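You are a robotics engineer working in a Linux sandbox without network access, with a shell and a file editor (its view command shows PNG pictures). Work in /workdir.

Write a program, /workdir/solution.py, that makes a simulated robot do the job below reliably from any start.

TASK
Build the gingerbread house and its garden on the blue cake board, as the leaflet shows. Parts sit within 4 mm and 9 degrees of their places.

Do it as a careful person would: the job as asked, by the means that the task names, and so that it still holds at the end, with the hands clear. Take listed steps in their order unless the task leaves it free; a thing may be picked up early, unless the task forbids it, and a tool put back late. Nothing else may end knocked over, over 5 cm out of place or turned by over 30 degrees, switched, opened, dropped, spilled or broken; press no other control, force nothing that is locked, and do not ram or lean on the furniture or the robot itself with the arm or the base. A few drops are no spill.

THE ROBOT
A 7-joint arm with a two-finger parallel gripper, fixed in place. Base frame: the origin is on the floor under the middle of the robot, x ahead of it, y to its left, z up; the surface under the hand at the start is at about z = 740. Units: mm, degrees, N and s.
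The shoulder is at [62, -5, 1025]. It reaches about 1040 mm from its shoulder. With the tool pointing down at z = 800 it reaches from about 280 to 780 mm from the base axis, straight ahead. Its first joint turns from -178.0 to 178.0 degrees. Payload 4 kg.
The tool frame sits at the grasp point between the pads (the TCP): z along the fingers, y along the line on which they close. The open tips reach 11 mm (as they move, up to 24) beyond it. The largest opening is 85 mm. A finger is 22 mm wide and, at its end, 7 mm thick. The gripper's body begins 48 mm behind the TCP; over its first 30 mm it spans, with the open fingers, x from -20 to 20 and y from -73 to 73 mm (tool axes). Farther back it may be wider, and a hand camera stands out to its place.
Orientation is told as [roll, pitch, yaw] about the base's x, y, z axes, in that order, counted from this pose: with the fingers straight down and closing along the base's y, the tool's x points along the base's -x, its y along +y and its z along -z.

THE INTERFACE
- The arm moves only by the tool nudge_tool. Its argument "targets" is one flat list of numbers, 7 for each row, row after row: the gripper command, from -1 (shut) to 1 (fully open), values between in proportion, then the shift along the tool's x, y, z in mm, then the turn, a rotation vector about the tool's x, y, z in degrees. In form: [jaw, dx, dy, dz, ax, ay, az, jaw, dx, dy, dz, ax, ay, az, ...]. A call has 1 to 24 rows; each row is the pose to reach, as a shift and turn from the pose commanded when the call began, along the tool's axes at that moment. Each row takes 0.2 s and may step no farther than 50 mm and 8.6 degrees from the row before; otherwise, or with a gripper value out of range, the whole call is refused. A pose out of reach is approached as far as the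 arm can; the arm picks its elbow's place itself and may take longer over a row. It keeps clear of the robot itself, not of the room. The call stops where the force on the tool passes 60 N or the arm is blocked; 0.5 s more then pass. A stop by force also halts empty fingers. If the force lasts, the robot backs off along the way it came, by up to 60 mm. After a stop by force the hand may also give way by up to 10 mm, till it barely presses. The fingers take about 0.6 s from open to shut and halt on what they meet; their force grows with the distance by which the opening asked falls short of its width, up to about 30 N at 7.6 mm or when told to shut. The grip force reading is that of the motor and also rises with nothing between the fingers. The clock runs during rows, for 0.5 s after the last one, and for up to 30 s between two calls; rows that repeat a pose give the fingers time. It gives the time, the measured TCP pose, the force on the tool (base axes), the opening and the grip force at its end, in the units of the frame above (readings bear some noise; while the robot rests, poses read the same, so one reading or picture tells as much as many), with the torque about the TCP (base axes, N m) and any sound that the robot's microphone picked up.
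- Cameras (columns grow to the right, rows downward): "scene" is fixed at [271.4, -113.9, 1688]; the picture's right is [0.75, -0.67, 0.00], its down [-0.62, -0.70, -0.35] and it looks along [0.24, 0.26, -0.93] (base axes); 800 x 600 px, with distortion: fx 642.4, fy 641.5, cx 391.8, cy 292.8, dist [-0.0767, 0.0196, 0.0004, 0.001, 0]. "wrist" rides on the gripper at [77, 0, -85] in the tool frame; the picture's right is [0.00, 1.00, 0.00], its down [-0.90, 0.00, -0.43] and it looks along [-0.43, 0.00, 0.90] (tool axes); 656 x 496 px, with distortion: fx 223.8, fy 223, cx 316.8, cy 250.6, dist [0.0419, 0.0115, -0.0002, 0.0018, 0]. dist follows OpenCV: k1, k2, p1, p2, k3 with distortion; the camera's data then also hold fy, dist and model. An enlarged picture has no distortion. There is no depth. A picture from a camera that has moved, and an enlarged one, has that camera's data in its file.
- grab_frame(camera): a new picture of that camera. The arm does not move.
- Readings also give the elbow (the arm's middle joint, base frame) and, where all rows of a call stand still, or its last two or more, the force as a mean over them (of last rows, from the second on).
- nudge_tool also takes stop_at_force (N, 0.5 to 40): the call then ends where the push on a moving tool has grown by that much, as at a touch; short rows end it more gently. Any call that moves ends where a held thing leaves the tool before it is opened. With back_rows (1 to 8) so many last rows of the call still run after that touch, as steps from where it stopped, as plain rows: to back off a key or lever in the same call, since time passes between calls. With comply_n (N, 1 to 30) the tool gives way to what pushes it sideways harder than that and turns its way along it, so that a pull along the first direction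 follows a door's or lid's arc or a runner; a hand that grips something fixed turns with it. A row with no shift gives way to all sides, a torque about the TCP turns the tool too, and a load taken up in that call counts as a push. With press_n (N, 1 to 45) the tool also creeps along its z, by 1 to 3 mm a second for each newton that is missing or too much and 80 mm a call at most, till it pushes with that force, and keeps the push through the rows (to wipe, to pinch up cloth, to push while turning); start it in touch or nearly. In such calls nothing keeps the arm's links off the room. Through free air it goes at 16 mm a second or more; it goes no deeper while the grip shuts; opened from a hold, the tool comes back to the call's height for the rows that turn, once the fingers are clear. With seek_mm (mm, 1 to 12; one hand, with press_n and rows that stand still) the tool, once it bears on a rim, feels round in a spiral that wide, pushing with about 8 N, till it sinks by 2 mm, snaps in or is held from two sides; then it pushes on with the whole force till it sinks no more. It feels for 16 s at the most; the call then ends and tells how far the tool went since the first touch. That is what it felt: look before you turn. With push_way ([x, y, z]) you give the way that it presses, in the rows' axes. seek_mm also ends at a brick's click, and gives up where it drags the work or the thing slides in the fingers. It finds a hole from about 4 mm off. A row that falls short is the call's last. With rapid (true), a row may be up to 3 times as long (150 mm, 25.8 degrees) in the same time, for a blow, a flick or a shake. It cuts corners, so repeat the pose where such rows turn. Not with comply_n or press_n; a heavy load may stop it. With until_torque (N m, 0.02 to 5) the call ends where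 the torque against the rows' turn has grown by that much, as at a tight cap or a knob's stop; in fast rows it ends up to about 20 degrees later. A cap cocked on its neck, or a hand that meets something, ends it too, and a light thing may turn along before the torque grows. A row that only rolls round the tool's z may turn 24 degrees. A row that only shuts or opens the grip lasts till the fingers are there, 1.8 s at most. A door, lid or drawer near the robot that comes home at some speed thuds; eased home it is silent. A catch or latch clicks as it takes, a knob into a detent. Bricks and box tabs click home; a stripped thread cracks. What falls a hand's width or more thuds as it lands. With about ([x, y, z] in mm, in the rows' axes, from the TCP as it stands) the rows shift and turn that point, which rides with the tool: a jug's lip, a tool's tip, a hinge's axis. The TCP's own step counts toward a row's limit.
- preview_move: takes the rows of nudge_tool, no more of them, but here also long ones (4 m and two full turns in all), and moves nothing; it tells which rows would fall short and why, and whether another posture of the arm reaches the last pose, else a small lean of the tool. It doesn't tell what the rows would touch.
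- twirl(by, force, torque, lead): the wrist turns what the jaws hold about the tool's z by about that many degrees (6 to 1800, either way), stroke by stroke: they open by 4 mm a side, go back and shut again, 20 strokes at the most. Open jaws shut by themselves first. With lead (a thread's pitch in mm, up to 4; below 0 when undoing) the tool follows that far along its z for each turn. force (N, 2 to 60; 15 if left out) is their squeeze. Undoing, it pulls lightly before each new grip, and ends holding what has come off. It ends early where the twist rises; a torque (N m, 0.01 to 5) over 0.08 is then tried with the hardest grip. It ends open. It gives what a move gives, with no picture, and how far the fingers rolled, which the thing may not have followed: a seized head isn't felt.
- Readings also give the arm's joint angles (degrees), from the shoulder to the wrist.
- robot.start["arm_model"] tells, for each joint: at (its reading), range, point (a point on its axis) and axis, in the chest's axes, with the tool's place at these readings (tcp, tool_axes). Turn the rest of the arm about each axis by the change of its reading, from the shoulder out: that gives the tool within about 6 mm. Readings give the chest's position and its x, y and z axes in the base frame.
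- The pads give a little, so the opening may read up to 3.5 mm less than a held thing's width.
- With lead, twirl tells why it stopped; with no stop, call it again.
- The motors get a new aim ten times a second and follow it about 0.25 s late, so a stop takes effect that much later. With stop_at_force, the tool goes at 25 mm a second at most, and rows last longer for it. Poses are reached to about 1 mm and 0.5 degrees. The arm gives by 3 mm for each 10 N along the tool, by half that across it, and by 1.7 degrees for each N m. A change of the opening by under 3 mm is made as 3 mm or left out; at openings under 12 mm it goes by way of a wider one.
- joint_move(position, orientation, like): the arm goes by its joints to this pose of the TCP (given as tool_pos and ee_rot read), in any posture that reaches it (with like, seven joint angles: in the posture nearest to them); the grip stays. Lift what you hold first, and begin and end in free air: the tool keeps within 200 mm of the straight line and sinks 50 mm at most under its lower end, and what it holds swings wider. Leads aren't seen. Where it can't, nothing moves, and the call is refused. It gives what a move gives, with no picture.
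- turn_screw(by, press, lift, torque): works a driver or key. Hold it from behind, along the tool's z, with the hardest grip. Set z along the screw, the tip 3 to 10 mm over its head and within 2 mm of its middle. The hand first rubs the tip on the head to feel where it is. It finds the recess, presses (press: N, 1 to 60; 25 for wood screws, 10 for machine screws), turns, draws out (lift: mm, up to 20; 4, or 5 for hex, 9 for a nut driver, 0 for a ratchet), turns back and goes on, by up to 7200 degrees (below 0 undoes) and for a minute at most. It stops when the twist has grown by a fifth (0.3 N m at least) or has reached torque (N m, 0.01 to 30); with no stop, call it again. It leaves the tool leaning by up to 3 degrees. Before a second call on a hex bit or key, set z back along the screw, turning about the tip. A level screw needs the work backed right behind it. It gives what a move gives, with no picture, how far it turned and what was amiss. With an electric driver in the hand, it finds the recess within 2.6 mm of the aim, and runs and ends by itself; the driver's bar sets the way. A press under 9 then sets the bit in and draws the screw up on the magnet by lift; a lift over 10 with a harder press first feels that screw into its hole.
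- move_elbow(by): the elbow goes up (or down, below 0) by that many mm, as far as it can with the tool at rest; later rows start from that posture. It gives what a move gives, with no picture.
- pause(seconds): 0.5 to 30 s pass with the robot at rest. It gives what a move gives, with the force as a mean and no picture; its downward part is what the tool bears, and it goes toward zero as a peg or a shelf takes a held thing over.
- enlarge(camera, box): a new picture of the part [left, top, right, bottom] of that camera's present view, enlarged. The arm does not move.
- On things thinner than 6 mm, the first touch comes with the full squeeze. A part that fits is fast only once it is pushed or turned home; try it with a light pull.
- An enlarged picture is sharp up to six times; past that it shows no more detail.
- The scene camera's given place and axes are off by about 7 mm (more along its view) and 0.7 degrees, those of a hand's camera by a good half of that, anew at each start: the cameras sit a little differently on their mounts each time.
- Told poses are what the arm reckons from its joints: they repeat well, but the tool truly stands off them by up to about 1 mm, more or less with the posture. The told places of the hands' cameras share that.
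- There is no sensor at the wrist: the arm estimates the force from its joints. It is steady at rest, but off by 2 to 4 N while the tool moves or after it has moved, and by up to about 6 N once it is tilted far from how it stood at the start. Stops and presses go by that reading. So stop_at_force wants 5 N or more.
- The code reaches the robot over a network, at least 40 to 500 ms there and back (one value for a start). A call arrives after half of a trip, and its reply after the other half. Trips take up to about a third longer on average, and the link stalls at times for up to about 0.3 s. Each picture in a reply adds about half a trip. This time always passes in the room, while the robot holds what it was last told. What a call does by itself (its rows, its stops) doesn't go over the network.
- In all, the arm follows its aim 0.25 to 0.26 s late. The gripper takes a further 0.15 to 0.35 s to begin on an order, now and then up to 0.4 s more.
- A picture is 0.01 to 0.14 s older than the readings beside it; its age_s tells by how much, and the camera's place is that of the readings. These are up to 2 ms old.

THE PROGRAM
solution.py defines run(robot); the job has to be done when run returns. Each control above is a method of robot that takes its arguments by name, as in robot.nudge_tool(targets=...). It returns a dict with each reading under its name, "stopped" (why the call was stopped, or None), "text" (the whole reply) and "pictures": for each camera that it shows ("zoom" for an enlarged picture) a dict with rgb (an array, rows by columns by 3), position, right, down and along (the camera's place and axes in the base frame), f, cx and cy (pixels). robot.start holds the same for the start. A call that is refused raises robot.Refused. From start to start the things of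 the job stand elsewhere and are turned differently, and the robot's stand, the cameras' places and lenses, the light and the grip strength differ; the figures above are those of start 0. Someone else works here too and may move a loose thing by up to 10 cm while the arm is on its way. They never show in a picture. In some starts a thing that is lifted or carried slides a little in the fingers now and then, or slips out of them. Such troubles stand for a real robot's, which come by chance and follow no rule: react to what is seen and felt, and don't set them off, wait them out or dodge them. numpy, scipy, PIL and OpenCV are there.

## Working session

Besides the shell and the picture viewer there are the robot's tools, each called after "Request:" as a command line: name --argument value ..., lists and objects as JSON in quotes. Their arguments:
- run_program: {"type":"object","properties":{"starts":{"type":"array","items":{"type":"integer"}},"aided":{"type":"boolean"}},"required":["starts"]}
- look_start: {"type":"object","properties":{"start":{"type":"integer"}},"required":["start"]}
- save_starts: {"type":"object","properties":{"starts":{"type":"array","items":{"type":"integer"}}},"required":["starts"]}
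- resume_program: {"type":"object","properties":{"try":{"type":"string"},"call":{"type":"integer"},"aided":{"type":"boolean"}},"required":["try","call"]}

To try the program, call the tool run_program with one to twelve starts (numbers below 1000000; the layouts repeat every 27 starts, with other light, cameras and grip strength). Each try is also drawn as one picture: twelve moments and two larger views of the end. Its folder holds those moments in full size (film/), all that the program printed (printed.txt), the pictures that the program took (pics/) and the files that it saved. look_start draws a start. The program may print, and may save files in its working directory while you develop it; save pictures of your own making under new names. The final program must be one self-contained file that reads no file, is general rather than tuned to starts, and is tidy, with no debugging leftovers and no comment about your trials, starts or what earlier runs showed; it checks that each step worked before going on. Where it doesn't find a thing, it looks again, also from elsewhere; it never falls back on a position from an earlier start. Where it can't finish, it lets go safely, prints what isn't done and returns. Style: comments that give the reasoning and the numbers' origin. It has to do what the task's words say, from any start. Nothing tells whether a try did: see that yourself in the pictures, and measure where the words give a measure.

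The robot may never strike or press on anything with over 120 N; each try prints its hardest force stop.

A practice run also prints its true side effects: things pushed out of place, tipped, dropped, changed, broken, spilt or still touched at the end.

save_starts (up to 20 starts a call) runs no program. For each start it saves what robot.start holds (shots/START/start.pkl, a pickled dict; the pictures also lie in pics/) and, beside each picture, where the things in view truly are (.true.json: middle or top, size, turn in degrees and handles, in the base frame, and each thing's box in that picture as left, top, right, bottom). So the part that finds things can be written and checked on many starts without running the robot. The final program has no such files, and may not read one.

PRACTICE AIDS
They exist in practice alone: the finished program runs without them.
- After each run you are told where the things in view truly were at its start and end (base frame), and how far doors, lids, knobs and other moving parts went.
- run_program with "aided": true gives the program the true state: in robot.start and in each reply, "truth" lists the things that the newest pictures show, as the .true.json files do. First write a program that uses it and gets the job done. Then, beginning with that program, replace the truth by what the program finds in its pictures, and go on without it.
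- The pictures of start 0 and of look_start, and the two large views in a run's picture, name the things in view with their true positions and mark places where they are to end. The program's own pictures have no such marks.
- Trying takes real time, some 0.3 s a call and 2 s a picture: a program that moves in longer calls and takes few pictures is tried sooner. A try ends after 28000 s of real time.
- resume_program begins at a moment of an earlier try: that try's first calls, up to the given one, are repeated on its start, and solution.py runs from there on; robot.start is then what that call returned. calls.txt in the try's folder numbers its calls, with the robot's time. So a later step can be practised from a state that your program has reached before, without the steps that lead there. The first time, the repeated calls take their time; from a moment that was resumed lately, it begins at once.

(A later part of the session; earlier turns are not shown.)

```bash
cd /workdir && cp -r src bak/src_040 && python dev/sum.py runs/040_* ; cat runs/040_start113/log.txt; cat runs/040_start113/calls.txt; cat runs/040_start113/tape.txt | cut -c1-600 | head -60
```

```text
== runs/040_start108 plans 16 end [676/114]
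   287 plan chimney 16.42 flat holder w 32 tilts 1.70 0.00
   310 chimney: hold q0.81/0.56 s0.43 n72 [ true-est [ 1.4 -0.8 -0. ] tilt 92/90 yaw 180.
   326 plan chimney 8.32 board w 32 tilts 45.09 45.00
   345 chimney: hold q0.96/0.89 s0.60 n61 [ true-est [0.3 1.4 0.1] tilt 0/2 yaw 94.0/94
   418 plan red lollipop 10.42 board w 20.20 tilts 37.25 55.00
   455    arm [471.7, 162.1, 834.5] [-51.4, 25.1, -157.9] o20.7 g6.8 F[2.4, -0.1, 0.9] q[-18, 50, -8, 108, -58, 59, 94] stopped in row 5: the force on the to
   455 SETBACK red lollipop the arm was stopped: stopped in row 5: the force on the tool changed by as much as was asked; the commanded pose now lies on the 
   489 plan red lollipop 7.41 board w 22.60 tilts 24.96 55.00
== runs/040_start109 plans 15 end [636/93]
   278 SETBACK right roof it isn't where it was
== runs/040_start112 plans 15 end [620/95]
   278 right roof: hold q0.79/0.14 s0.58 n112  true-est [-1.   0.   0.9] tilt 38/36 yaw 90.0
   278 slid q0.96/0.84 s0.74 n112 [-2.15  0.3   0.31  0.35 -0.5  -0.05] true-est [0.2 0.1 1.3] tilt 38/38 yaw 90.0/90
   435 plan yellow lollipop 16.71 flat holder w 22.61 tilts 24.46 39.08
== runs/040_start113 plans 0 end [6/1]
   2 SETBACK survey the arm fell short of its aim: no reason given
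   4 SETBACK survey the arm fell short of its aim: no reason given
   6 SETBACK survey the arm fell short of its aim: no reason given
== runs/040_start116 plans 16 end [610/105]
   119 window gable: left 5.84 4.12 TRUE [1.1 0.1 3. ] tilt 4
   435 plan yellow lollipop 14.59 flat holder w 22.60 tilts 0.19 0.92
[0/0]    arm [-32.3, 375.2, 1080.6] [0.1, 0.0, 0.0] o85.1 g0.1 F[0.0, 0.0, 0.0] q[85, 12, -24, 88, 5, 81, 71]   None
[2/1]    arm [-32.2, 375.2, 1080.6] [0.1, 0.0, 0.0] o85.1 g0.1 F[0.0, 0.0, 0.0] q[85, 12, -24, 88, 5, 81, 71]   [-0.1  0.   0.   0.   0.   0. ]
[2/1]    arm [-32.4, 374.9, 1085.2] [0.1, 0.0, 0.0] o85.1 g0.1 F[0.2, -0.1, -0.4] q[84, 12, -24, 87, 5, 82, 71]   [ 0.2  -0.33 14.8   0.    0.   -0.  ]
[2/1] SETBACK survey the arm fell short of its aim: no reason given
[3/1]    arm [-32.4, 374.9, 1085.2] [0.1, 0.0, 0.0] o85.1 g0.1 F[0.2, 0.0, -0.4] q[84, 12, -24, 87, 5, 82, 71]   [ 0.16 -0.26  0.72  0.    0.   -0.  ]
[4/1]    arm [-32.4, 374.9, 1085.2] [0.1, 0.0, 0.0] o85.1 g0.1 F[0.2, -0.1, -0.4] q[84, 12, -24, 87, 5, 82, 71]   [ 0.   -0.03 14.8   0.    0.   -0.  ]
[4/1] SETBACK survey the arm fell short of its aim: no reason given
[5/1]    arm [-32.4, 374.9, 1085.2] [0.1, 0.0, 0.0] o85.1 g0.1 F[0.2, -0.1, -0.4] q[84, 12, -24, 87, 5, 82, 71]   [ 0.   -0.02  0.72  0.    0.   -0.  ]
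[6/1]    arm [-32.4, 374.9, 1085.2] [0.1, 0.0, 0.0] o85.1 g0.1 F[0.3, -0.1, -0.4] q[84, 12, -24, 87, 5, 82, 71]   [ 0.   -0.03 14.8   0.    0.   -0.  ]
[6/1] SETBACK survey the arm fell short of its aim: no reason given
[7/1]    arm [-32.4, 374.9, 1085.2] [0.1, 0.0, 0.0] o85.1 g0.0 F[0.2, 0.0, -0.4] q[84, 12, -24, 87, 5, 82, 71]   [ 0.   -0.16 80.72  0.    0.   -0.  ]
1 1.5 s nudge_tool
2 2.3 s nudge_tool
3 3.2 s nudge_tool
4 4.0 s nudge_tool
5 4.9 s nudge_tool
6 5.7 s nudge_tool
7 6.6 s nudge_tool
{"stopped": null, "t": 0.0, "tool_pos": [-32.3, 375.2, 1080.6], "ee_rot": [0.1, 0.0, 0.0], "force": [0.0, 0.0, 0.0], "moment": [0.0, 0.0, 0.0], "opening": 85.1, "grasp_force": 0.1, "joint angles": [84.6, 11.8, -23.9, 88.0, 4.8, 81.2, 71.3], "elbow": [73.9, 82.1, 1437.0], "chest position": [0.2, 0.2, 1024.9], "chest axes": [[1.0, 0.0002, 0.0], [-0.0002, 1.0, 0.0], [0.0, 0.0, 1.0]], "truth": [{"name": "blue cake board", "centre": [399.0, 557.0, 754.0], "size": [260.0, 235.0, 28.0], "yaw": 129.0, "tilt": 0, "foot_top_z": [740.0, 768.0]}, {"name": "gingerbread window gable", "centre": [251.0, 737.
["nudge_tool", {"stopped": null, "t": 1.5, "tool_pos": [-32.2, 375.2, 1080.6], "ee_rot": [0.1, 0.0, 0.0], "force": [0.0, 0.0, 0.0], "mean force": [0.01, 0.0, 0.01], "moment": [0.0, 0.0, 0.0], "opening": 85.1, "grasp_force": 0.1, "joint angles": [84.6, 11.8, -23.9, 88.0, 4.8, 81.2, 71.3], "elbow": [73.9, 82.1, 1437.0], "joints allow a turn about the tool's z of": [10.0, -20.0], "chest position": [0.2, 0.2, 1024.9], "chest axes": [[1.0, 0.0, 0.0], [0.0, 1.0, 0.0], [0.0, 0.0, 1.0]], "truth": [{"name": "blue cake board", "centre": [399.0, 557.0, 754.0], "size": [260.0, 235.0, 28.0], "yaw": 129.0, 
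["nudge_tool", {"stopped": null, "t": 2.3, "tool_pos": [-32.4, 374.9, 1085.2], "ee_rot": [0.1, 0.0, 0.0], "force": [0.2, -0.1, -0.4], "moment": [-0.08, 0.05, 0.03], "opening": 85.1, "grasp_force": 0.1, "joint angles": [84.5, 11.6, -23.9, 87.3, 4.8, 82.0, 71.4], "elbow": [74.0, 81.0, 1436.8], "out of reach, approached as far as the arm can": "row 1 (row 1: the arm would meet the robot's body; short by 5.0 mm and 0.0 degrees)", "joints allow a turn about the tool's z of": [10.0, 0.0], "chest position": [0.2, 0.2, 1024.9], "chest axes": [[1.0, 0.0, 0.0], [0.0, 1.0, 0.0], [0.0, 0.0, 1.0]], "truth"
["nudge_tool", {"stopped": null, "t": 3.2, "tool_pos": [-32.4, 374.9, 1085.2], "ee_rot": [0.1, 0.0, 0.0], "force": [0.2, 0.0, -0.4], "mean force": [0.23, -0.04, -0.38], "moment": [-0.08, 0.06, 0.03], "opening": 85.1, "grasp_force": 0.1, "joint angles": [84.5, 11.7, -23.9, 87.2, 4.8, 82.0, 71.4], "elbow": [73.9, 82.0, 1436.9], "joints allow a turn about the tool's z of": [10.0, 0.0], "chest position": [0.2, 0.2, 1024.9], "chest axes": [[1.0, 0.0, 0.0], [0.0, 1.0, 0.0], [0.0, 0.0, 1.0]], "truth": [{"name": "blue cake board", "centre": [399.0, 557.0, 754.0], "size": [260.0, 235.0, 28.0], "yaw": 1
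["nudge_tool", {"stopped": null, "t": 4.0, "tool_pos": [-32.4, 374.9, 1085.2], "ee_rot": [0.1, 0.0, 0.0], "force": [0.2, -0.1, -0.4], "moment": [-0.08, 0.05, 0.03], "opening": 85.1, "grasp_force": 0.1, "joint angles": [84.5, 11.7, -23.9, 87.2, 4.8, 82.0, 71.4], "elbow": [73.9, 82.0, 1436.9], "out of reach, approached as far as the arm can": "row 1 (row 1: the arm would meet the robot's body; short by 7.0 mm and 0.0 degrees)", "joints allow a turn about the tool's z of": [10.0, 0.0], "chest position": [0.2, 0.2, 1024.9], "chest axes": [[1.0, 0.0, 0.0], [0.0, 1.0, 0.0], [0.0, 0.0, 1.0]], "truth"
["nudge_tool", {"stopped": null, "t": 4.9, "tool_pos": [-32.4, 374.9, 1085.2], "ee_rot": [0.1, 0.0, 0.0], "force": [0.2, -0.1, -0.4], "mean force": [0.21, -0.06, -0.37], "moment": [-0.08, 0.06, 0.03], "opening": 85.1, "grasp_force": 0.1, "joint angles": [84.5, 11.6, -23.9, 87.2, 4.8, 82.0, 71.4], "elbow": [74.1, 81.0, 1436.9], "joints allow a turn about the tool's z of": [10.0, 0.0], "chest position": [0.2, 0.2, 1024.9], "chest axes": [[1.0, 0.0, 0.0], [0.0, 1.0, 0.0], [0.0, 0.0, 1.0]], "truth": [{"name": "blue cake board", "centre": [399.0, 557.0, 754.0], "size": [260.0, 235.0, 28.0], "yaw": 
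["nudge_tool", {"stopped": null, "t": 5.7, "tool_pos": [-32.4, 374.9, 1085.2], "ee_rot": [0.1, 0.0, 0.0], "force": [0.3, -0.1, -0.4], "moment": [-0.08, 0.06, 0.02], "opening": 85.1, "grasp_force": 0.1, "joint angles": [84.5, 11.6, -23.9, 87.2, 4.8, 82.0, 71.4], "elbow": [74.1, 81.0, 1436.9], "out of reach, approached as far as the arm can": "row 1 (row 1: the arm would meet the robot's body; short by 7.0 mm and 0.0 degrees)", "joints allow a turn about the tool's z of": [10.0, 0.0], "chest position": [0.2, 0.2, 1024.9], "chest axes": [[1.0, 0.0, 0.0], [0.0, 1.0, 0.0], [0.0, 0.0, 1.0]], "truth"
["nudge_tool", {"stopped": null, "t": 6.6, "tool_pos": [-32.4, 374.9, 1085.2], "ee_rot": [0.1, 0.0, 0.0], "force": [0.2, 0.0, -0.4], "moment": [-0.08, 0.05, 0.02], "opening": 85.1, "grasp_force": 0.0, "joint angles": [84.5, 11.7, -23.9, 87.2, 4.8, 82.0, 71.4], "elbow": [74.1, 81.0, 1436.9], "out of reach, approached as far as the arm can": "row 1 (row 1: the arm would meet the robot's body; short by 13.0 mm and 0.0 degrees)", "joints allow a turn about the tool's z of": [10.0, 0.0], "chest position": [0.2, 0.2, 1024.9], "chest axes": [[1.0, 0.0, 0.0], [0.0, 1.0, 0.0], [0.0, 0.0, 1.0]], "truth"
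```

```bash
cd /workdir && wc -l src/* && cat src/d_arm.py
```

```text
   318 src/a_geom.py
   147 src/b_models.py
   402 src/c_vision.py
   202 src/d_arm.py
   221 src/e_parts.py
   203 src/f_bench.py
   400 src/g_finder.py
   185 src/h_planner.py
   245 src/i_builder.py
    91 src/z_dev.py
  2414 total
from c_vision import *  # DEV

# ------------------------------------------------------------------ the arm

DOWN = pose(y=180)     # the tool's axes when its told orientation is zero


class Setback(Exception):
    """A step didn't go as planned; the job can go on after another look."""


class Chain:
    """The arm's kinematics, from the model that the robot gives at the start."""

    def __init__(self, start):
        model = start["arm_model"]
        chest = np.eye(4)
        chest[:3, :3], chest[:3, 3] = np.transpose(start["chest axes"]), start["chest position"]
        self.at = np.radians(model["at"])
        # Some room is kept to each limit, as the robot picks its elbow's place itself.
        self.low, self.high = (np.radians(model["range"]) + np.radians([8, -8])).T
        self.axes, self.points = unit(np.array(model["axis"]) @ chest[:3, :3].T), apply(chest, model["point"])
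        self.tool = np.eye(4)
        self.tool[:3, :3] = Rotation.from_matrix(chest[:3, :3] @ np.transpose(model["tool_axes"])).as_matrix()
        self.tool[:3, 3] = apply(chest, model["tcp"])
        self.shoulder = np.r_[self.points[0, :2], self.points[1, 2]]
        self.crossers = np.array([np.cross(np.eye(3), axis) for axis in self.axes])

    def forward(self, q):
        """For rows of joint angles: the tool's poses, and each joint's axis and a point on it."""
        R, t = np.tile(np.eye(3), (len(q), 1, 1)), np.zeros((len(q), 3))
        axes, points = np.empty((2, len(q), 7, 3))
        for j, K in enumerate(self.crossers):
            axes[:, j], points[:, j] = R @ self.axes[j], R @ self.points[j] + t
            turn = (q[:, j] - self.at[j])[:, None, None]
            R = R @ (np.eye(3) + np.sin(turn) * K + (1 - np.cos(turn)) * (K @ K))
            t = points[:, j] - R @ self.points[j]
        T = np.tile(np.eye(4), (len(q), 1, 1))
        T[:, :3, :3], T[:, :3, 3] = R @ self.tool[:3, :3], R @ self.tool[:3, 3] + t
        return T, axes, points

    def stretch(self, T):
        """How far beyond its range each pose takes the wrist: within 728 mm of the
        shoulder (the straight arm has 735) and 250 mm clear of the robot's axis."""
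        wrist = T[..., :3, 3] - WRIST_LENGTH * T[..., :3, 2]
        return np.maximum(np.linalg.norm(wrist - self.shoulder, axis=-1) - 728,
                          250 - np.linalg.norm(wrist[..., :2], axis=-1))

    def drawn_in(self, T):
        """The poses, moved level toward the robot as far as it takes to reach them easily."""
        wrist = T[..., :3, 3] - WRIST_LENGTH * T[..., :3, 2] - self.shoulder
        most = np.sqrt((715 ** 2 - wrist[..., 2:] ** 2).clip(0))
        out = wrist * [1, 1, 0]
        return shifted(T, -unit(out) * (np.linalg.norm(out, axis=-1, keepdims=True) - most).clip(0))

    def solve(self, T, roll=150, slack=0):
        """Joint angles with the elbow up for each pose, and whether they reach it with
        the last joint within roll degrees of its middle and the wrist within slack of its range."""
        T = np.reshape(T, (-1, 4, 4))
        wrist = T[:, :3, 3] - WRIST_LENGTH * T[:, :3, 2] - self.shoulder
        q = np.tile(np.radians([0, 35, 0, 75, 0, 70, 0]), (len(T), 1))
        q[:, 0] = np.arctan2(wrist[:, 1], wrist[:, 0])
        for k in range(30):
            F, axes, points = self.forward(q)
            if k == 0:
                D = np.swapaxes(F[:, :3, :3], 1, 2) @ T[:, :3, :3]
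                q[:, 6] = -np.arctan2(D[:, 1, 0] - D[:, 0, 1], D[:, 0, 0] + D[:, 1, 1])
                continue
            # 300 mm of shift weigh as much as a radian of turn.
            turn = Rotation.from_matrix(T[:, :3, :3] @ np.swapaxes(F[:, :3, :3], 1, 2)).as_rotvec()
            error = np.c_[(T[:, :3, 3] - F[:, :3, 3]) / 300, turn][..., None]
            J = np.concatenate([np.cross(axes, F[:, None, :3, 3] - points) / 300, axes], 2)
            drift = np.zeros((len(T), 7, 1))
            drift[:, 2, 0] = -0.3 * q[:, 2] * (k < 22)
            Jt = np.swapaxes(J, 1, 2)
            step = (drift + J @ np.linalg.solve(Jt @ J + 1e-3 * np.eye(6), error - Jt @ drift))[..., 0]
            q += step * np.minimum(1, 0.4 / np.abs(step).max(1, keepdims=True).clip(1e-9))
            q[:, :6] = q[:, :6].clip(self.low[:6], self.high[:6])
            q[:, 6] = (q[:, 6] + np.pi) % (2 * np.pi) - np.pi
        reached = np.linalg.norm(error[..., 0], axis=1) * 300 < 1 + slack
        return q, reached & (np.abs(q[:, 6]) < np.radians(roll)) & (self.stretch(T) < slack)


class Arm:
    """The robot's controls, and what it last told of itself."""

    def __init__(self, robot):
        self.robot, self.chain = robot, Chain(robot.start)
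        self.note(robot.start)
        self.asked = min(85.0, self.opening)
        self.lens = robot.start["pictures"]["wrist"]
        self.told_camera = inv(self.T) @ camera_pose(self.lens)
        self.mount, self.cast = np.eye(4), np.zeros(2)
        self.balks = 0            # how often the arm itself couldn't follow a path
        self.cramped = False      # it is still in the posture in which it couldn't

    @property
    def camera(self):
        """The hand camera's true pose in the tool frame."""
        return self.told_camera @ self.mount

    def note(self, reply, aim=None):
        """Keep the readings, and the commanded pose from which the next rows will count.

        The tool ends about 0.3 mm and 0.15 degrees off that pose, at random. Chasing this
        error only makes the arm hunt, so within three times as much the reading corrects
        the aim by a small share only. After a stop, the reading is all there is to go by.
        """
        roll, pitch, yaw = reply["ee_rot"]
        self.T = pose(reply["tool_pos"], roll, pitch, yaw) @ DOWN
        self.q = np.radians(reply["joint angles"])
        self.opening, self.squeeze = reply["opening"], reply["grasp_force"]
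        self.stopped = reply.get("stopped")
        self.aim = self.T
        if aim is not None and not self.stopped:
            usual, kept = np.repeat([0.9, 0.45], 3), np.repeat([0.8, 0.93], 3)
            self.aim = self.T @ twist(untwist(inv(self.T) @ aim).clip(-usual, usual) * kept)
        log("   arm", reply, None if aim is None else untwist(inv(aim) @ self.T))  # DEV

    def call(self, control, **arguments):
        try:
            return getattr(self.robot, control)(**arguments)
        except self.robot.Refused as refusal:
            raise Setback(f"{control} was refused: {refusal}") from refusal

    def send(self, poses, **options):
        rows = [[2 * self.asked / 85 - 1, *untwist(inv(self.aim) @ T)] for T in poses]
        self.note(self.call("nudge_tool", targets=np.ravel(rows).tolist(), **options), poses[-1])

    def follow(self, path, stride=40, **options):
        """Go through the poses in straight lines, at most stride mm and 7.5 degrees a row."""
        poses = [self.aim]
        for B in path:
            A = poses[-1]
            distance, turn = apart(A, B)
            rows = int(max(distance / stride, turn / 7.5)) + 1
            poses += [between(A, B, (k + 1) / rows) for k in range(rows)]
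        # The first and last steps are halved, so as not to jolt what is held.
        poses[0] = between(poses[0], poses[1], 0.5)
        poses[-1:] = [between(poses[-2], poses[-1], 0.7), poses[-1], poses[-1]]
        for batch in np.array_split(poses, -(-len(poses) // 24)):
            self.send(batch, **options)
            if self.stopped and "blocked" not in self.stopped:
                raise Setback(f"the arm was stopped: {self.stopped}")
            distance, turn = apart(self.T, batch[-1])
            if self.stopped or distance > 8 or turn > 1.5:
                self.balks, self.cramped = self.balks + 1, True
                raise Setback(f"the arm fell short of its aim: {self.stopped or 'no reason given'}")

    def raise_elbow(self):
        """Over many moves the elbow drifts to one side, which uses up the joints' range."""
        if abs(np.degrees(self.q[2])) > 30:
            with contextlib.suppress(Setback):
                self.note(self.call("move_elbow", by=200), self.aim)

    def unwind(self, T):
        """If the arm is cramped or wound far from its plain posture, go to T by the joints to end
        in that posture. For free air only. If that is refused, the arm works as it is."""
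        plain = self.chain.solve([self.T, T])[0]
        if self.cramped or np.degrees(np.abs(self.q - plain[0])[:6].max()) > 45:
            self.cramped = False
            angles = Rotation.from_matrix((T @ DOWN)[:3, :3]).as_euler("xyz", degrees=True)
            with contextlib.suppress(Setback):
                self.note(self.call("joint_move", position=T[:3, 3].tolist(), orientation=angles.tolist(),
                                    like=np.degrees(plain[1]).tolist()))

    def jaw(self, opening):
        self.asked = float(np.clip(opening, 0, 85))
        self.send([self.aim])

    def pinch(self, width, shortfalls, firm):
        """Close on a thing of this width with 2 to 5 N; False if it isn't what was expected.

        The pads' give keeps the squeeze that low while the opening asked lies 0.7 to 1 mm under
        the width. Beyond that come 20 N, which snap gingerbread, so the ask goes down in small
        steps. Changes of under 3 mm aren't made as asked, so each try starts from the open hand.
        """
        wide = self.asked
        for short in shortfalls:
            self.jaw(width - short)
            log("pinch", width, short, self.opening, self.squeeze)  # DEV
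            if self.squeeze > (1.2 if short == shortfalls[-1] else firm):
                return abs(self.opening - width) < 2
            self.jaw(wide)
        return False

    def look(self, points, margin):
        """An enlarged hand picture of the part of the view that holds these points."""
        lens = self.lens
        p = apply(inv(self.T @ self.camera), points)
        p = p[:, :2] / p[:, 2:].clip(20)
        p *= 1 + lens["dist"][0] * np.sum(p ** 2, 1, keepdims=True).clip(0, 3)
        uv = p * lens["f"] + (lens["cx"], lens["cy"])
        size = np.array(lens["rgb"].shape[1::-1])
        low, high = (uv.min(0) - margin).clip(0, size), (uv.max(0) + margin).clip(0, size)
        half = size / 2 * np.clip(((high - low) / size).max(), 1 / 5, 1)
        middle = ((low + high) / 2).clip(half, size - half)
        box = np.r_[middle - half, middle + half].round().astype(int)
        picture = self.call("enlarge", camera="wrist", box=box.tolist())["pictures"]["zoom"]
        view = View(picture, camera_pose(picture) @ self.mount, self.cast)
        record(view, picture, self)  # DEV
        return view
```

```bash
cd /workdir && cat src/f_bench.py src/g_finder.py
```

```text
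from e_parts import *  # DEV

# ------------------------------------------------------------------ the bench and getting about on it

CLUTTER = 800.0    # the cloths and boxes around the work reach about 60 mm above the table
MARGIN = 12.0      # kept to everything on the way from place to place
CLOSE = (3.3, 7.5)  # mm and degrees: the task's 4 and 9, less what a measurement may be off by


class Relief:
    """The height of whatever is within MARGIN of each spot around the robot."""

    CELL, REACH = 4.0, 1200.0

    def __init__(self, things):
        heights = np.full((int(2 * self.REACH / self.CELL),) * 2, CLUTTER, np.float32)
        for solid, T in things:
            points = apply(T, solid.skin(3 if solid.radius < 200 else 10)[0])
            np.maximum.at(heights, self.cells(points), points[:, 2])
        size = 2 * int(MARGIN / self.CELL) + 1
        self.heights = cv2.dilate(heights, cv2.getStructuringElement(cv2.MORPH_ELLIPSE, (size, size)))

    def cells(self, points):
        k = ((points[..., :2] + self.REACH) / self.CELL).astype(int).clip(0, int(2 * self.REACH / self.CELL) - 1)
        return k[..., 0], k[..., 1]

    def lift(self, poses, points):
        """How far each pose has to go up for its points to clear everything."""
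        p = apply(poses, points)
        return (self.heights[self.cells(p)] + MARGIN - p[..., 2]).max(-1)


def room(points, things):
    """How near each set of points comes to the table or the things, up to 5 mm."""
    gaps = [solid.distance(apply(inv(T), points), 5).min(-1) for solid, T in things]
    return np.min([points[..., 2].min(-1) - TABLE_TOP, *gaps], 0).clip(max=5)


def arch(needs):
    """The lowest heights, one for each need, that meet them all without a dip between."""
    heights = np.array(needs, float)
    for i, j in itertools.combinations(range(len(needs)), 2):
        heights[i:j + 1] = np.maximum(heights[i:j + 1], np.linspace(needs[i], needs[j], j - i + 1))
    return heights


class Bench:
    """Where everything is, and the ways for the hand between it."""

    def __init__(self, arm):
        self.arm = arm
        self.board, self.leaflet = Thing("board", BOARD), Thing("leaflet", LEAFLET)
        self.slotted, self.flat = Thing("slotted holder", SLOTTED), Thing("flat holder", FLAT)
        self.parts = kit(self.slotted, self.flat)
        self.slabs = [self.board, self.slotted, self.flat]
        self.things = [*self.slabs, self.leaflet, *self.parts]
        # The part in the fingers, the grip on it, and its pose in the tool frame: as it
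        # was gripped and as it was last seen.
        self.held, self.grip, self.gripped, self.in_hand = None, None, None, None

    def around(self, *leaving):
        """The (solid, pose) pairs of the things that have been found, without these."""
        return [(t.solid, t.T) for t in self.things if t.T is not None and t not in (self.held, *leaving)]

    def screens(self, T):
        """What of the hand and its load would stand before the camera with the tool at T."""
        hand = [(fingers(round(max(self.arm.opening, 1))), T)]
        return hand + [(self.held.solid, T @ self.in_hand)] if self.held else hand

    def look(self, points, margin=10):
        view = self.arm.look(points, margin)
        view.screens = self.screens(view.T @ inv(self.arm.camera))
        return view

    def move(self, thing, T):
        """Note a thing's new pose, and take along what rests on it."""
        for part in self.parts:
            if part.base is thing and part.T is not None:
                part.T = T @ inv(thing.T) @ part.T
        thing.T = T

    def in_place(self, part):
        if part is self.held or part.T is None:
            return False
        return np.all(np.less(part.kind.error(part.T, self.board.T @ part.goal), CLOSE))

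    def ground(self, points):
        """These points, let down on the table or on the slab that is under them."""
        points = np.c_[points[:, :2], np.full(len(points), TABLE_TOP)]
        for slab in self.slabs:
            points[slab.under(points), 2] = slab.T[2, 3]
        return points

    def relief(self):
        return Relief(self.around())

    def moving_points(self, opening=None):
        """The surface of the hand and of what it holds, in the tool frame."""
        points = hand_points(round(self.arm.asked if opening is None else opening))
        return np.r_[points, apply(self.in_hand, self.held.solid.skin(5)[0])] if self.held else points

    def route(self, A, joints, B):
        """Poses that lead up from A, over everything and down to B, or None.

        The tool turns as the joints would take it from their angles at A, which keeps the
        last joint within its range. The way bows toward the robot where that saves a climb,
        and is drawn in where the climb takes it out of reach.
        """
        chain, points, relief = self.arm.chain, self.moving_points(), self.relief()
        q = np.r_[[joints], chain.solve(B)[0]]
        steps = int(max(np.linalg.norm(B[:2, 3] - A[:2, 3]) / 17, np.degrees(np.abs(q[1] - q[0]).max()) / 3.5)) + 1
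        share = np.linspace(0, 1, 2 * (steps // 2) + 3)[:, None]
        level = chain.forward(q[0] + share * (q[1] - q[0]))[0]
        level[0], level[-1] = A, B
        line = A[:3, 3] + share * (B[:3, 3] - A[:3, 3])
        ways = []
        for bow in (0, 50, 100):
            poses = level.copy()
            poses[:, :3, 3] = line - unit(line * [1, 1, 0]) * bow * np.sin(np.pi * share)
            for _ in range(2):
                poses[1:-1] = chain.drawn_in(poses[1:-1])
                poses[:, 2, 3] = line[:, 2]
                poses[:, 2, 3] = arch(line[:, 2] + relief.lift(poses, points).clip(0))
            ways.append((poses[:, 2, 3].max() + bow / 2, poses[::2]))
        for _, poses in sorted(ways, key=lambda way: way[0]):
            # A repeated pose keeps the lagging arm from cutting a corner.
            rise = [poses[0]] * 2 if poses[0, 2, 3] > A[2, 3] + 1 else []
            fall = [poses[-1]] * 2 if poses[-1, 2, 3] > B[2, 3] + 1 else []
            path = [*rise, *poses[1:-1], *fall, B]
            if chain.solve(path, roll=180, slack=5)[1].all():
                return path
        return None

    def way_to(self, T):
        """A route from here to T, if need be by way of a high pose near the robot."""
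        arm = self.arm
        path = self.route(arm.T, arm.q, T)
        if path is None:
            bearing = np.degrees(np.arctan2(*(arm.T + T)[1::-1, 3]))
            via = pose(z=bearing) @ pose((450, 0, TABLE_TOP + 300), z=180) @ DOWN
            legs = self.route(arm.T, arm.q, via), self.route(via, arm.chain.solve(via)[0][0], T)
            path = [*legs[0], *legs[1]] if all(legs) else None
        return path

    def travel(self, T):
        path = self.way_to(T)
        if path is None:
            raise Setback("there is no clear way there")
        self.arm.follow(path, 45)
        self.arm.raise_elbow()

    def viewpoints(self, target, distance):
        """Clear, reachable tool poses that have the target this far from the camera, in the
        part of the picture that the fingers leave free."""
        poses = []
        for yaw, pitch, aside, up in itertools.product(range(0, 360, 20), (-20, 0, 20), (-25, 0, 25), (10, 25)):
            T = pose(z=yaw) @ DOWN @ pose(y=pitch)
            C = T @ self.arm.camera
            poses.append(shifted(T, target - apply(C @ pose(x=up, y=aside), distance * Z)))
        poses = np.array(poses)
        poses = poses[(self.relief().lift(poses, self.moving_points()) < 0) & (self.arm.chain.stretch(poses) < -15)]
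        q, reached = self.arm.chain.solve(poses) if len(poses) else (np.zeros((0, 7)), [])
        return poses[reached], q[reached]

    def tour(self, points, count, leaving=(), earlier=(), turning=False, face=None):
        """Look at these points from so many sides, each one well apart from those before.
        With turning, the tool's headings are well apart too. face is the normal of a
        plate, which tells little when seen edge on, and is best seen from outside the house."""
        centre = (points.min(0) + points.max(0)) / 2
        distance = max(165.0, 1.3 * np.linalg.norm(points - centre, axis=1).max())
        options = [self.viewpoints(centre, distance + more) for more in (0, 70)]
        poses, q = (np.concatenate(c) for c in zip(*options))
        cameras = poses @ self.arm.camera
        ways = cameras[:, :3, 3] - centre
        own = np.linalg.norm(ways, axis=1) / 100 + ((angle(ways, Z) - 27) / 15) ** 2
        # The arm follows badly with its elbow nearly shut or its wrist nearly straight. Once it
        # has balked, some chance comes into the choice, so that the same pose isn't tried again.
        elbow, wrist = np.degrees(np.abs(q[:, [3, 5]])).T
        own += ((elbow - 120).clip(0) / 8) ** 2 + ((25 - wrist).clip(0) / 12) ** 2
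        own += min(self.arm.balks, 3) * np.random.default_rng(self.arm.balks).random(len(own))
        if face is not None:
            outward = (centre - (self.board.T @ HOUSE)[:3, 3]) @ face
            own += ((0.6 - np.abs(unit(ways) @ face)).clip(0) / 0.15) ** 2
            own += 2 * (ways @ face * outward < 0) * (abs(outward) < 50)
        probes = points[np.random.default_rng(0).permutation(len(points))[:40]]
        others, views = self.around(*leaving), []
        for _ in range(count):
            cost = own + 0.5 * np.abs(q - self.arm.q).max(1)
            for view in [*earlier, *views]:
                cost += ((45 - angle(ways, view.eye - centre)).clip(0) / 15) ** 2
                cost += turning * ((75 - angle(cameras[:, :3, 0], view.T[:3, 0])).clip(0) / 15) ** 2
            best = np.argsort(cost)[:25]
            for i in best:
                view = View(self.arm.lens, cameras[i], screens=self.screens(poses[i]))
                cost[i] += 8 * (1 - view.sees(probes, others).mean())
            for i in best[np.argsort(cost[best])][:8]:
                if self.way_to(poses[i]):
                    self.travel(poses[i])
                    views.append(self.look(points))
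                    break
        if not views:
            raise Setback("there is no place to look from")
        return views
from f_bench import *  # DEV

# ------------------------------------------------------------------ finding things

GOOD = 0.55        # a right pose has over this share of its outline on the pictures' edges
ON_TABLE = (8, 8, 0.3, 0.03, 0.03, 3)     # the freedom of a slab that lies on the table
ON_MOUNT = (4, 4, 6, 0.5, 0.5, 0.5)       # the hand camera's told pose is off by about 4 mm and 0.4 degrees

SLAB = Solid(BOARD.shapes[:1])
# For the first search: the board's top in a rim of table, and the foot of the leaflet on the table.
RIMMED_BOARD = Pattern(*[("blue", (-130, -117, 0), (130, 117, 0))] * 4,
                       *[("wood", (s * 132, -130, -13), (s * 145, 130, -13)) for s in (-1, 1)],
                       *[("wood", (-130, s * 120, -13), (130, s * 133, -13)) for s in (-1, 1)])
LEAFLET_FOOT = Pattern(*[("white", (s * 208, 1, 2), (s * x, 9, 18)) for s in (-1, 1) for x in (0, 170)],
                       *[("wood", (s * 210, -20, 0), (0, -2, 0)) for s in (-1, 1)],
                       *[("wood", (s * 214, -5, 0), (s * 245, 9, 18)) for s in (-1, 1)])


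def bounds(solid, T, more=0.0):
    """The corners of a box around a solid."""
    return apply(T, list(itertools.product(*zip(solid.low - more, solid.high + more))))


def levelled(T, z):
    return pose((*T[:2, 3], z), z=heading(T))


def surface(solid, T):
    return apply(T, solid.patches(200)[0])


def stayed(part, T):
    """Whether a pose is the part's known one, but for the errors of measurement."""
    return np.all(np.less(part.kind.error(T, part.T), (2.5, 4)))


def merit(found):
    return found.support


def best_fit(solid, starts, views, freedom, others=(), reaches=(5,), pivot=None):
    """The best of the fits from each of some poses. A wide scan can be led astray by
    shadows and a narrow one can fall short, so more than one reach may be tried."""
    fits = [fit(solid, T, views, freedom, others, reach, T @ pose(solid.middle) if pivot is None else pivot)
            for T in starts for reach in reaches]
    return max(fits, key=merit, default=Fit(None))


def blue_patch(picture):
    """Where a picture shows a light blue patch as large as the board, or None."""
    view = View(picture, camera_pose(picture))
    cells = np.mgrid[-1000:1000:10, -1000:1000:10].transpose(1, 2, 0)
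    uv = view.project(np.dstack([cells, np.full(cells.shape[:2], BOARD_TOP)]))
    # The floor and the clothes have blue in them too, but are darker than the picture's average.
    light = view.smooth(1.0)[..., 2] > np.median(view.rgb)
    blue = sample(view.colour("blue") * light, uv)
    share = cv2.blur(blue, (19, 19)) - 0.7 * cv2.blur(blue, (45, 45))
    best = np.unravel_index(share.argmax(), share.shape)
    return np.r_[cells[best], TABLE_TOP] if share[best] > 0.2 else None


class Finder:
    """Finds the things on the bench and keeps the bench's account of them up to date."""

    def __init__(self, bench):
        self.bench, self.arm = bench, bench.arm

    def overview(self, spot):
        """Three wide pictures around a spot, from well above the leaflet's top."""
        reach = np.clip(np.hypot(*spot[:2]) - 220, 390, 520)
        bearing = np.degrees(np.arctan2(spot[1], spot[0]))
        # The nearer end comes first, but the other one if the arm has just balked.
        way = 1 if (np.degrees(self.arm.q[0]) < bearing) != self.arm.cramped else -1
        views = []
        for turn in (-22, 0, 22):
            T = pose(z=bearing + way * turn) @ pose((reach, 0, TABLE_TOP + 360), z=180) @ DOWN @ pose(y=20)
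            if self.bench.leaflet.T is None or self.arm.cramped:
                # Till it is known where the leaflet stands, and to go by the joints, the hand has to be above it.
                if self.arm.T[2, 3] < T[2, 3] - 10:
                    self.arm.follow([self.arm.chain.drawn_in(shifted(self.arm.T, Z * (T[2, 3] - self.arm.T[2, 3])))])
                self.arm.unwind(T)
            self.bench.travel(T)
            views.append(self.bench.look(apply(T @ self.arm.camera, [(-78, -100, 100), (78, 15, 100)]), 0))
        return views

    def spots_to_try(self):
        """Where the board may be: by the first pictures, by the scene camera once the arm
        has moved, and at last all around the front of the robot."""
        for picture in self.arm.robot.start["pictures"].values():
            yield blue_patch(picture)
        for bearing in (0, 70, -70):
            yield apply(pose(z=bearing), 550 * X)
            yield blue_patch(self.arm.call("grab_frame", camera="scene")["pictures"]["scene"])

    def find_board(self, views, centre, reach, mount=None):
        """Find the board by its outline first, as the rails are too much alike to be matched
        from far off; then they tell which way round it lies. mount is as for fit()."""
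< truncated lines 301-337 >
... table fills most of these pictures.
                self.balance(views, np.concatenate([v.chroma()[::8, ::8].reshape(-1, 2) for v in views]), WOOD_CHROMA)
                if self.find_board(views, spot, 350, ON_MOUNT):
                    break
        else:
            raise Setback("the board isn't to be seen")
        top = apply(bench.board.T, grid(0 * Z, 110, 8, [0]))
        shades = [sample(v.chroma(), v.project(top[v.sees(top)])) for v in views]
        self.balance(views, np.concatenate(shades), BLUE_CHROMA)
        for part in bench.parts:
            part.base = part.holder
        self.find_leaflet(views)
        for holder in (bench.slotted, bench.flat):
            self.find_holder(holder, views)
        show("overview", views, bench.around(bench.leaflet))  # DEV
        views += self.calibrate(views)
        self.find_leaflet(views[:3])
        # A holder that was partly out of the pictures may have been taken the wrong way round.
        for holder in (bench.slotted, bench.flat):
            views += bench.tour(apply(holder.T, grid(0 * Z, 1, 0.1, [0]) * [230, 110, 0]), 2, [holder])
            self.find_holder(holder, views)
        self.take_stock(views)

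    def take_stock(self, views=None):
        """Check on everything from above, and look for what isn't where it was."""
        bench = self.bench
        if views is None:
            views = self.overview(bench.board.T[:3, 3])
            self.follow_board(views)
            for holder in (bench.slotted, bench.flat):
                self.follow_holder(holder, views)
        missing = []
        for part in bench.parts:
            if part is not bench.held and part.T is not None:
                found = self.refit(part, views)
                if found.quality > GOOD:
                    # What was measured from near by stands, unless the part seems to have moved.
                    if part.base is not bench.board:
                        part.T = found.T
                    elif not stayed(part, found.T):
                        part.T, part.base = found.T, None
                # Built parts hide and shade each other, so it takes more to call one of them gone.
                elif found.count > 15 and found.quality < (0.25 if part.base is bench.board else GOOD):
                    missing.append((part, found.quality))
        for part, _ in missing:
            part.last, part.T, part.base = part.T, None, None
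        for part in bench.parts:
            if part is not bench.held and part.T is None:
                self.search(part, views, bench.board.T[:3, 3], 450)
        for part, quality in missing:
            if part.T is None and quality > 0.25:
                part.T = part.last
        show("stock", views, bench.around(bench.leaflet))  # DEV

    def follow_board(self, views):
        bench = self.bench
        found = fit(BOARD, bench.board.T, views, ON_TABLE, bench.around(bench.board, bench.leaflet), reach=5)
        log("board", found)  # DEV
        if found.quality > GOOD:
            bench.move(bench.board, levelled(found.T, BOARD_TOP))
        elif not self.find_board(views, bench.board.T[:3, 3], 200):
            raise Setback("the board isn't to be seen")

    def follow_holder(self, holder, views):
        """A holder is much the colour of the table, so it is found by the parts on it."""
        bench, packed = self.bench, self.packed(holder)
        if packed is None:
            return
        found = fit(packed, holder.T, views, ON_TABLE, reach=8)
        if found.quality < 0.45:
            places = grid(apply(holder.T, packed.middle), 130, 8, [holder.T[2, 3] + packed.middle[2]])
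            poses = spun(packed.middle, places, 6)
            poses = poses[angle(poses[:, :3, 0], holder.T[:3, 0]) < 50]
            clues = Clues(views, bench.around(*[p for p in bench.parts if p.base is holder]))
            starts = clues.hunt(packed, poses, (6, 6, 0, 0, 0, 3), keep=3, count=300)
            found = best_fit(packed, starts, views, ON_TABLE, reaches=[7])
        log(holder.name, found)  # DEV
        if found.quality > 0.45:
            bench.move(holder, levelled(found.T, TABLE_TOP + HOLDER_THICK))

    def find_leaflet(self, views):
        """It stands behind the board and faces the robot."""
        centre, clues = self.bench.board.T[:3, 3], Clues(views)
        poses = spun(0 * Z, grid(centre, 380, 12, [TABLE_TOP]), 6)
        back = poses[:, :3, 1]
        poses = poses[(angle(back, poses[:, :3, 3] - centre) < 30) & (angle(back, centre * [1, 1, 0]) < 60)]
        self.bench.leaflet.T = clues.hunt(LEAFLET_FOOT, poses, (8, 8, 0, 0, 0, 3), keep=1, count=240)[0]

    def find_holder(self, holder, views):
        """The trees mark the slotted holder, and a roof's knob the flat one."""
        bench, level = self.bench, TABLE_TOP + HOLDER_THICK
        colour, anchor = ("green", (0, 0, 25)) if holder is bench.slotted else ("red", (-35, 0, 18))
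        parts = [part for part in bench.parts if part.holder is holder]
        clues = Clues(views, bench.around(holder, *parts))
        places = clues.spots(colour, grid(bench.board.T[:3, 3], 450, 8, [level + anchor[2]]), 3, 2000)
        starts = clues.hunt(self.packed(holder), spun(anchor, places, 6), (8, 8, 0, 0, 0, 3), keep=3, count=300)
        found = best_fit(self.packed(holder), starts, views, ON_TABLE, reaches=[7])
        log(holder.name, found)  # DEV
        if found.quality < 0.3:
            raise Setback(f"the {holder.name} isn't to be seen")
        holder.T = levelled(found.T, level)
        for part in parts:
            part.T = holder.T @ part.rest

    def balance(self, views, shades, known):
        """Take the camera's colour cast from the shades of a surface of known colour."""
        self.arm.cast = np.clip(self.arm.cast + np.median(shades, 0) - known, -0.25, 0.25)
        for view in views:
            view.cast = self.arm.cast
            view.forget()

    def calibrate(self, distant):
        """Solve for the board's pose and the camera's mount together, from four sides and
        from afar. Here too the bare slab comes first."""
        bench = self.bench
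        views = bench.tour(surface(BOARD, bench.board.T), 4, [bench.board], turning=True) + distant
        for view in distant:
            view.wobble = 0.6
        for solid, reach in ((SLAB, 20), (SLAB, 6), (BOARD, 3), (BOARD, 1.5)):
            found = fit(solid, levelled(bench.board.T, BOARD_TOP), views, ON_TABLE, reach=reach, mount=ON_MOUNT)
            log("calibrated", found, untwist(found.mount))  # DEV
            bench.board.T = found.T
            self.remount(found.mount, views)
        if found.quality < GOOD:
            raise Setback("the board moved while it was being measured")
        return views[:-len(distant)]

    def refit(self, part, views, freedom=None):
        """The pose of a part that should be resting where it was last known."""
        freedom = freedom or ((2, 2, 0.7, 3, 3, 3) if part.kind.round else (2, 2, 0.5, 0.6, 0.3, 1.5))
        others = self.bench.around(part, self.bench.leaflet)
        found = best_fit(part.solid, [part.T], views, freedom, others, (2, 4))
        log("confirm", part.name, found)  # DEV
        return found

    def confirm(self, part, view, freedom=None, least=GOOD):
        found = self.refit(part, [view], freedom)
        if found.quality > least and found.count > 10:
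            part.T = found.T
        return part.T is found.T

    def measure(self, part, views, others):
        """The pose of a part that may have tipped a little. Among like-coloured neighbours a
        wrong pose can fit well, so one counts for less the more it cuts into them or has moved."""
        def likelihood(found):
            depth = -room(apply(found.T, part.solid.skin(4)[0]), others)
            distance, turn = part.kind.error(found.T, part.T)
            moved = 0 if part.kind.round else distance + turn
            return found.support + 0.1 * found.weakest - 0.2 * max(depth - 1.3, 0) - 0.008 * moved

        fits = [best_fit(part.solid, [T], views, (3, 3, 3, 6, 6, 6), others, [reach])
                for T in part.kind.tipped(part.T) for reach in (2, 5)]
        # Rails hide a plate's foot, but they also keep it from going sideways.
        if part.kind.flat:
            fits.append(best_fit(part.solid, [part.T], views, (1.5, 0.4, 0.4, 1, 0.5, 1), others, (1.5, 3), part.T))
        return max(fits, key=likelihood)

    def study(self, part, views=()):
        """Measure a part that may have tipped or shifted, from near by and from two sides, or
        from two more if those leave a doubt. views are any pictures of it that there are already."""
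        bench, expected, views, settled = self.bench, part.T, list(views), 0
        others, face = bench.around(part, bench.leaflet), expected[:3, 1] if part.kind.flat else None
        built = part.kind.error(expected, bench.board.T @ part.goal)[0] < 30
        for count in (2, 4):
            views += bench.tour(surface(part.solid, expected), count - len(views), [part], views, face=face)
            # On the board, it is measured against the board in each picture.
            for view in views[settled:] if built else []:
                found = self.fit_board(view, expected)
                if found.quality > GOOD:
                    view.shift(bench.board.T @ inv(found.T))
            settled = len(views)
            found = self.measure(part, views, others)
            log("study", part.name, found, true_off(part, found.T))  # DEV
            show("study " + part.name, views, [(part.solid, found.T)])  # DEV
            # A fit that stays where the part was left needs less support from the pictures.
            still = stayed(part, found.T)
            if found.quality > (0.5 if still else 0.7):
                part.T = part.kind.plain(found.T)
                return
            if count == 4 or not still or found.quality < 0.3:
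                if self.search(part, views, expected[:3, 3], 110):
                    return
        part.last, part.T = expected, None
        raise Setback("it isn't where it was")

    def seek(self, part):
        """Look from three more sides around where a lost part was last known to be."""
        centre = np.r_[part.last[:2, 3], TABLE_TOP]
        views = self.bench.tour(grid(centre, 160, 25, [BOARD_TOP + 10]), 3)
        if not self.search(part, views, centre, 250):
            raise Setback("it isn't to be seen")

    def fit_board(self, view, place):
        """The board as one view shows it, best known around a place on it."""
        bench = self.bench
        found = best_fit(BOARD, [bench.board.T], [view], (2, 2, 0.2, 0.03, 0.03, 0.5),
                         bench.around(bench.board, bench.leaflet), (1.2, 3), pose(place[:3, 3]))
        log("board", found)  # DEV
        return found

    def check_board(self, view, place):
        """Refine the board's pose around a place on it."""
        found = self.fit_board(view, place)
        if found.quality > GOOD:
            self.bench.move(self.bench.board, levelled(found.T, BOARD_TOP))
        return found.quality > GOOD

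    def check_hold(self, view, pushed=False):
        """Measure how the held part sits in the fingers; False if it can't be made out.

        The camera sees a plate edge on, and can't tell how far that has slid along its line
        of sight. Other parts are also looked for where they would be after a slide: down by
        their weight, or up if they may have been pushed against something.
        """
        bench, part, grip = self.bench, self.bench.held, self.bench.grip
        tool, others = view.T @ inv(self.arm.camera), bench.around(bench.leaflet)
        bare = copy.copy(view)
        bare.screens = view.screens[:1]

        def after(drops, shift):
            starts = [shifted(tool @ bench.gripped, -drop * Z) for drop in drops]
            return best_fit(part.solid, starts, [bare], (*shift, *grip.contact.play), others, (2, 4), tool @ grip.pivot)

        found = after([0], (1, 0.5, 0.7))
        log("hold", "q%.2f/%.2f s%.2f n%d" % (found.quality, found.weakest, found.support, found.count), untwist(inv(tool @ grip.pivot) @ found.T @ grip.T @ grip.pivot), true_off(part, found.T))  # DEV
        if not part.kind.flat:
            slid = after([-3, -6, -9, -12] if pushed else [2, 5, 8], (2, 0.5, 2))
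            if slid.quality > 0.7 and slid.support > found.support + 0.12:
                log("slid", "q%.2f/%.2f s%.2f n%d" % (slid.quality, slid.weakest, slid.support, slid.count), untwist(inv(tool @ grip.pivot) @ slid.T @ grip.T @ grip.pivot), true_off(part, slid.T))  # DEV
                found, bench.gripped = slid, inv(tool) @ slid.T
        if found.quality > GOOD:
            bench.in_hand = inv(tool) @ found.T
        return found.quality > GOOD

    def search(self, part, views, centre, reach):
        """Look through the views for a part that may be lying anywhere within reach."""
        bench, kind = self.bench, part.kind
        others = bench.around(part, bench.leaflet)
        clues = Clues(views, bench.around(part), part.solid.radius)
        places = clues.spots(kind.colour, grid(centre, reach, 5, TABLE_TOP + np.arange(5, 80, 6)), 4, 400)
        if kind.round:
            # First the head, then the way its stick points.
            heads = clues.hunt(Solid(part.solid.shapes[:1]), spun(0 * Z, places, 360), (4, 4, 4, 0, 0, 0), keep=2)
            stances = [pose(y=lean) for lean in range(0, 140, 6)]
            starts = [T for H in heads
                      for T in clues.hunt(part.solid, spun(0 * Z, [H[:3, 3]], 6, stances), (1, 1, 1, 3, 3, 3), keep=2)]
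        else:
            # Most often it rests level on the table or a slab, but it may also lean on something.
            middle = part.solid.middle
            level = [shifted(S, -apply(S, middle) * [1, 1, 0]) for S in kind.stances]
            starts = clues.hunt(part.solid, spun(0 * Z, bench.ground(places), 15, level), (4, 4, 0, 0, 0, 8), keep=4)
            starts += clues.hunt(part.solid, spun(middle, places, 20, kind.stances), (4, 4, 4, 6, 6, 10), keep=6)
        fits = [best_fit(part.solid, [T], views, (4, 4, 4, 8, 8, 8), others, [4]) for T in starts]
        for f in fits: log("  candidate", f, room(surface(part.solid, f.T) + 2.5 * Z, others))  # DEV

        def possible(T):
            """It can't be inside other things, given that its height is known to 2.5 mm and
            the rest to 2, nor any higher than they could hold it."""
            points = surface(part.solid, T)
            return room(points + 2.5 * Z, others) > -2 and points[:, 2].min() < TABLE_TOP + 110

        fits = [f for f in fits if f.quality > GOOD and f.count > 20 and possible(f.T)]
        if fits:
            found = max(fits, key=merit)
            log("search", part.name, found, true_off(part, found.T))  # DEV
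            part.T, part.base = kind.plain(found.T), None
        return bool(fits)
```

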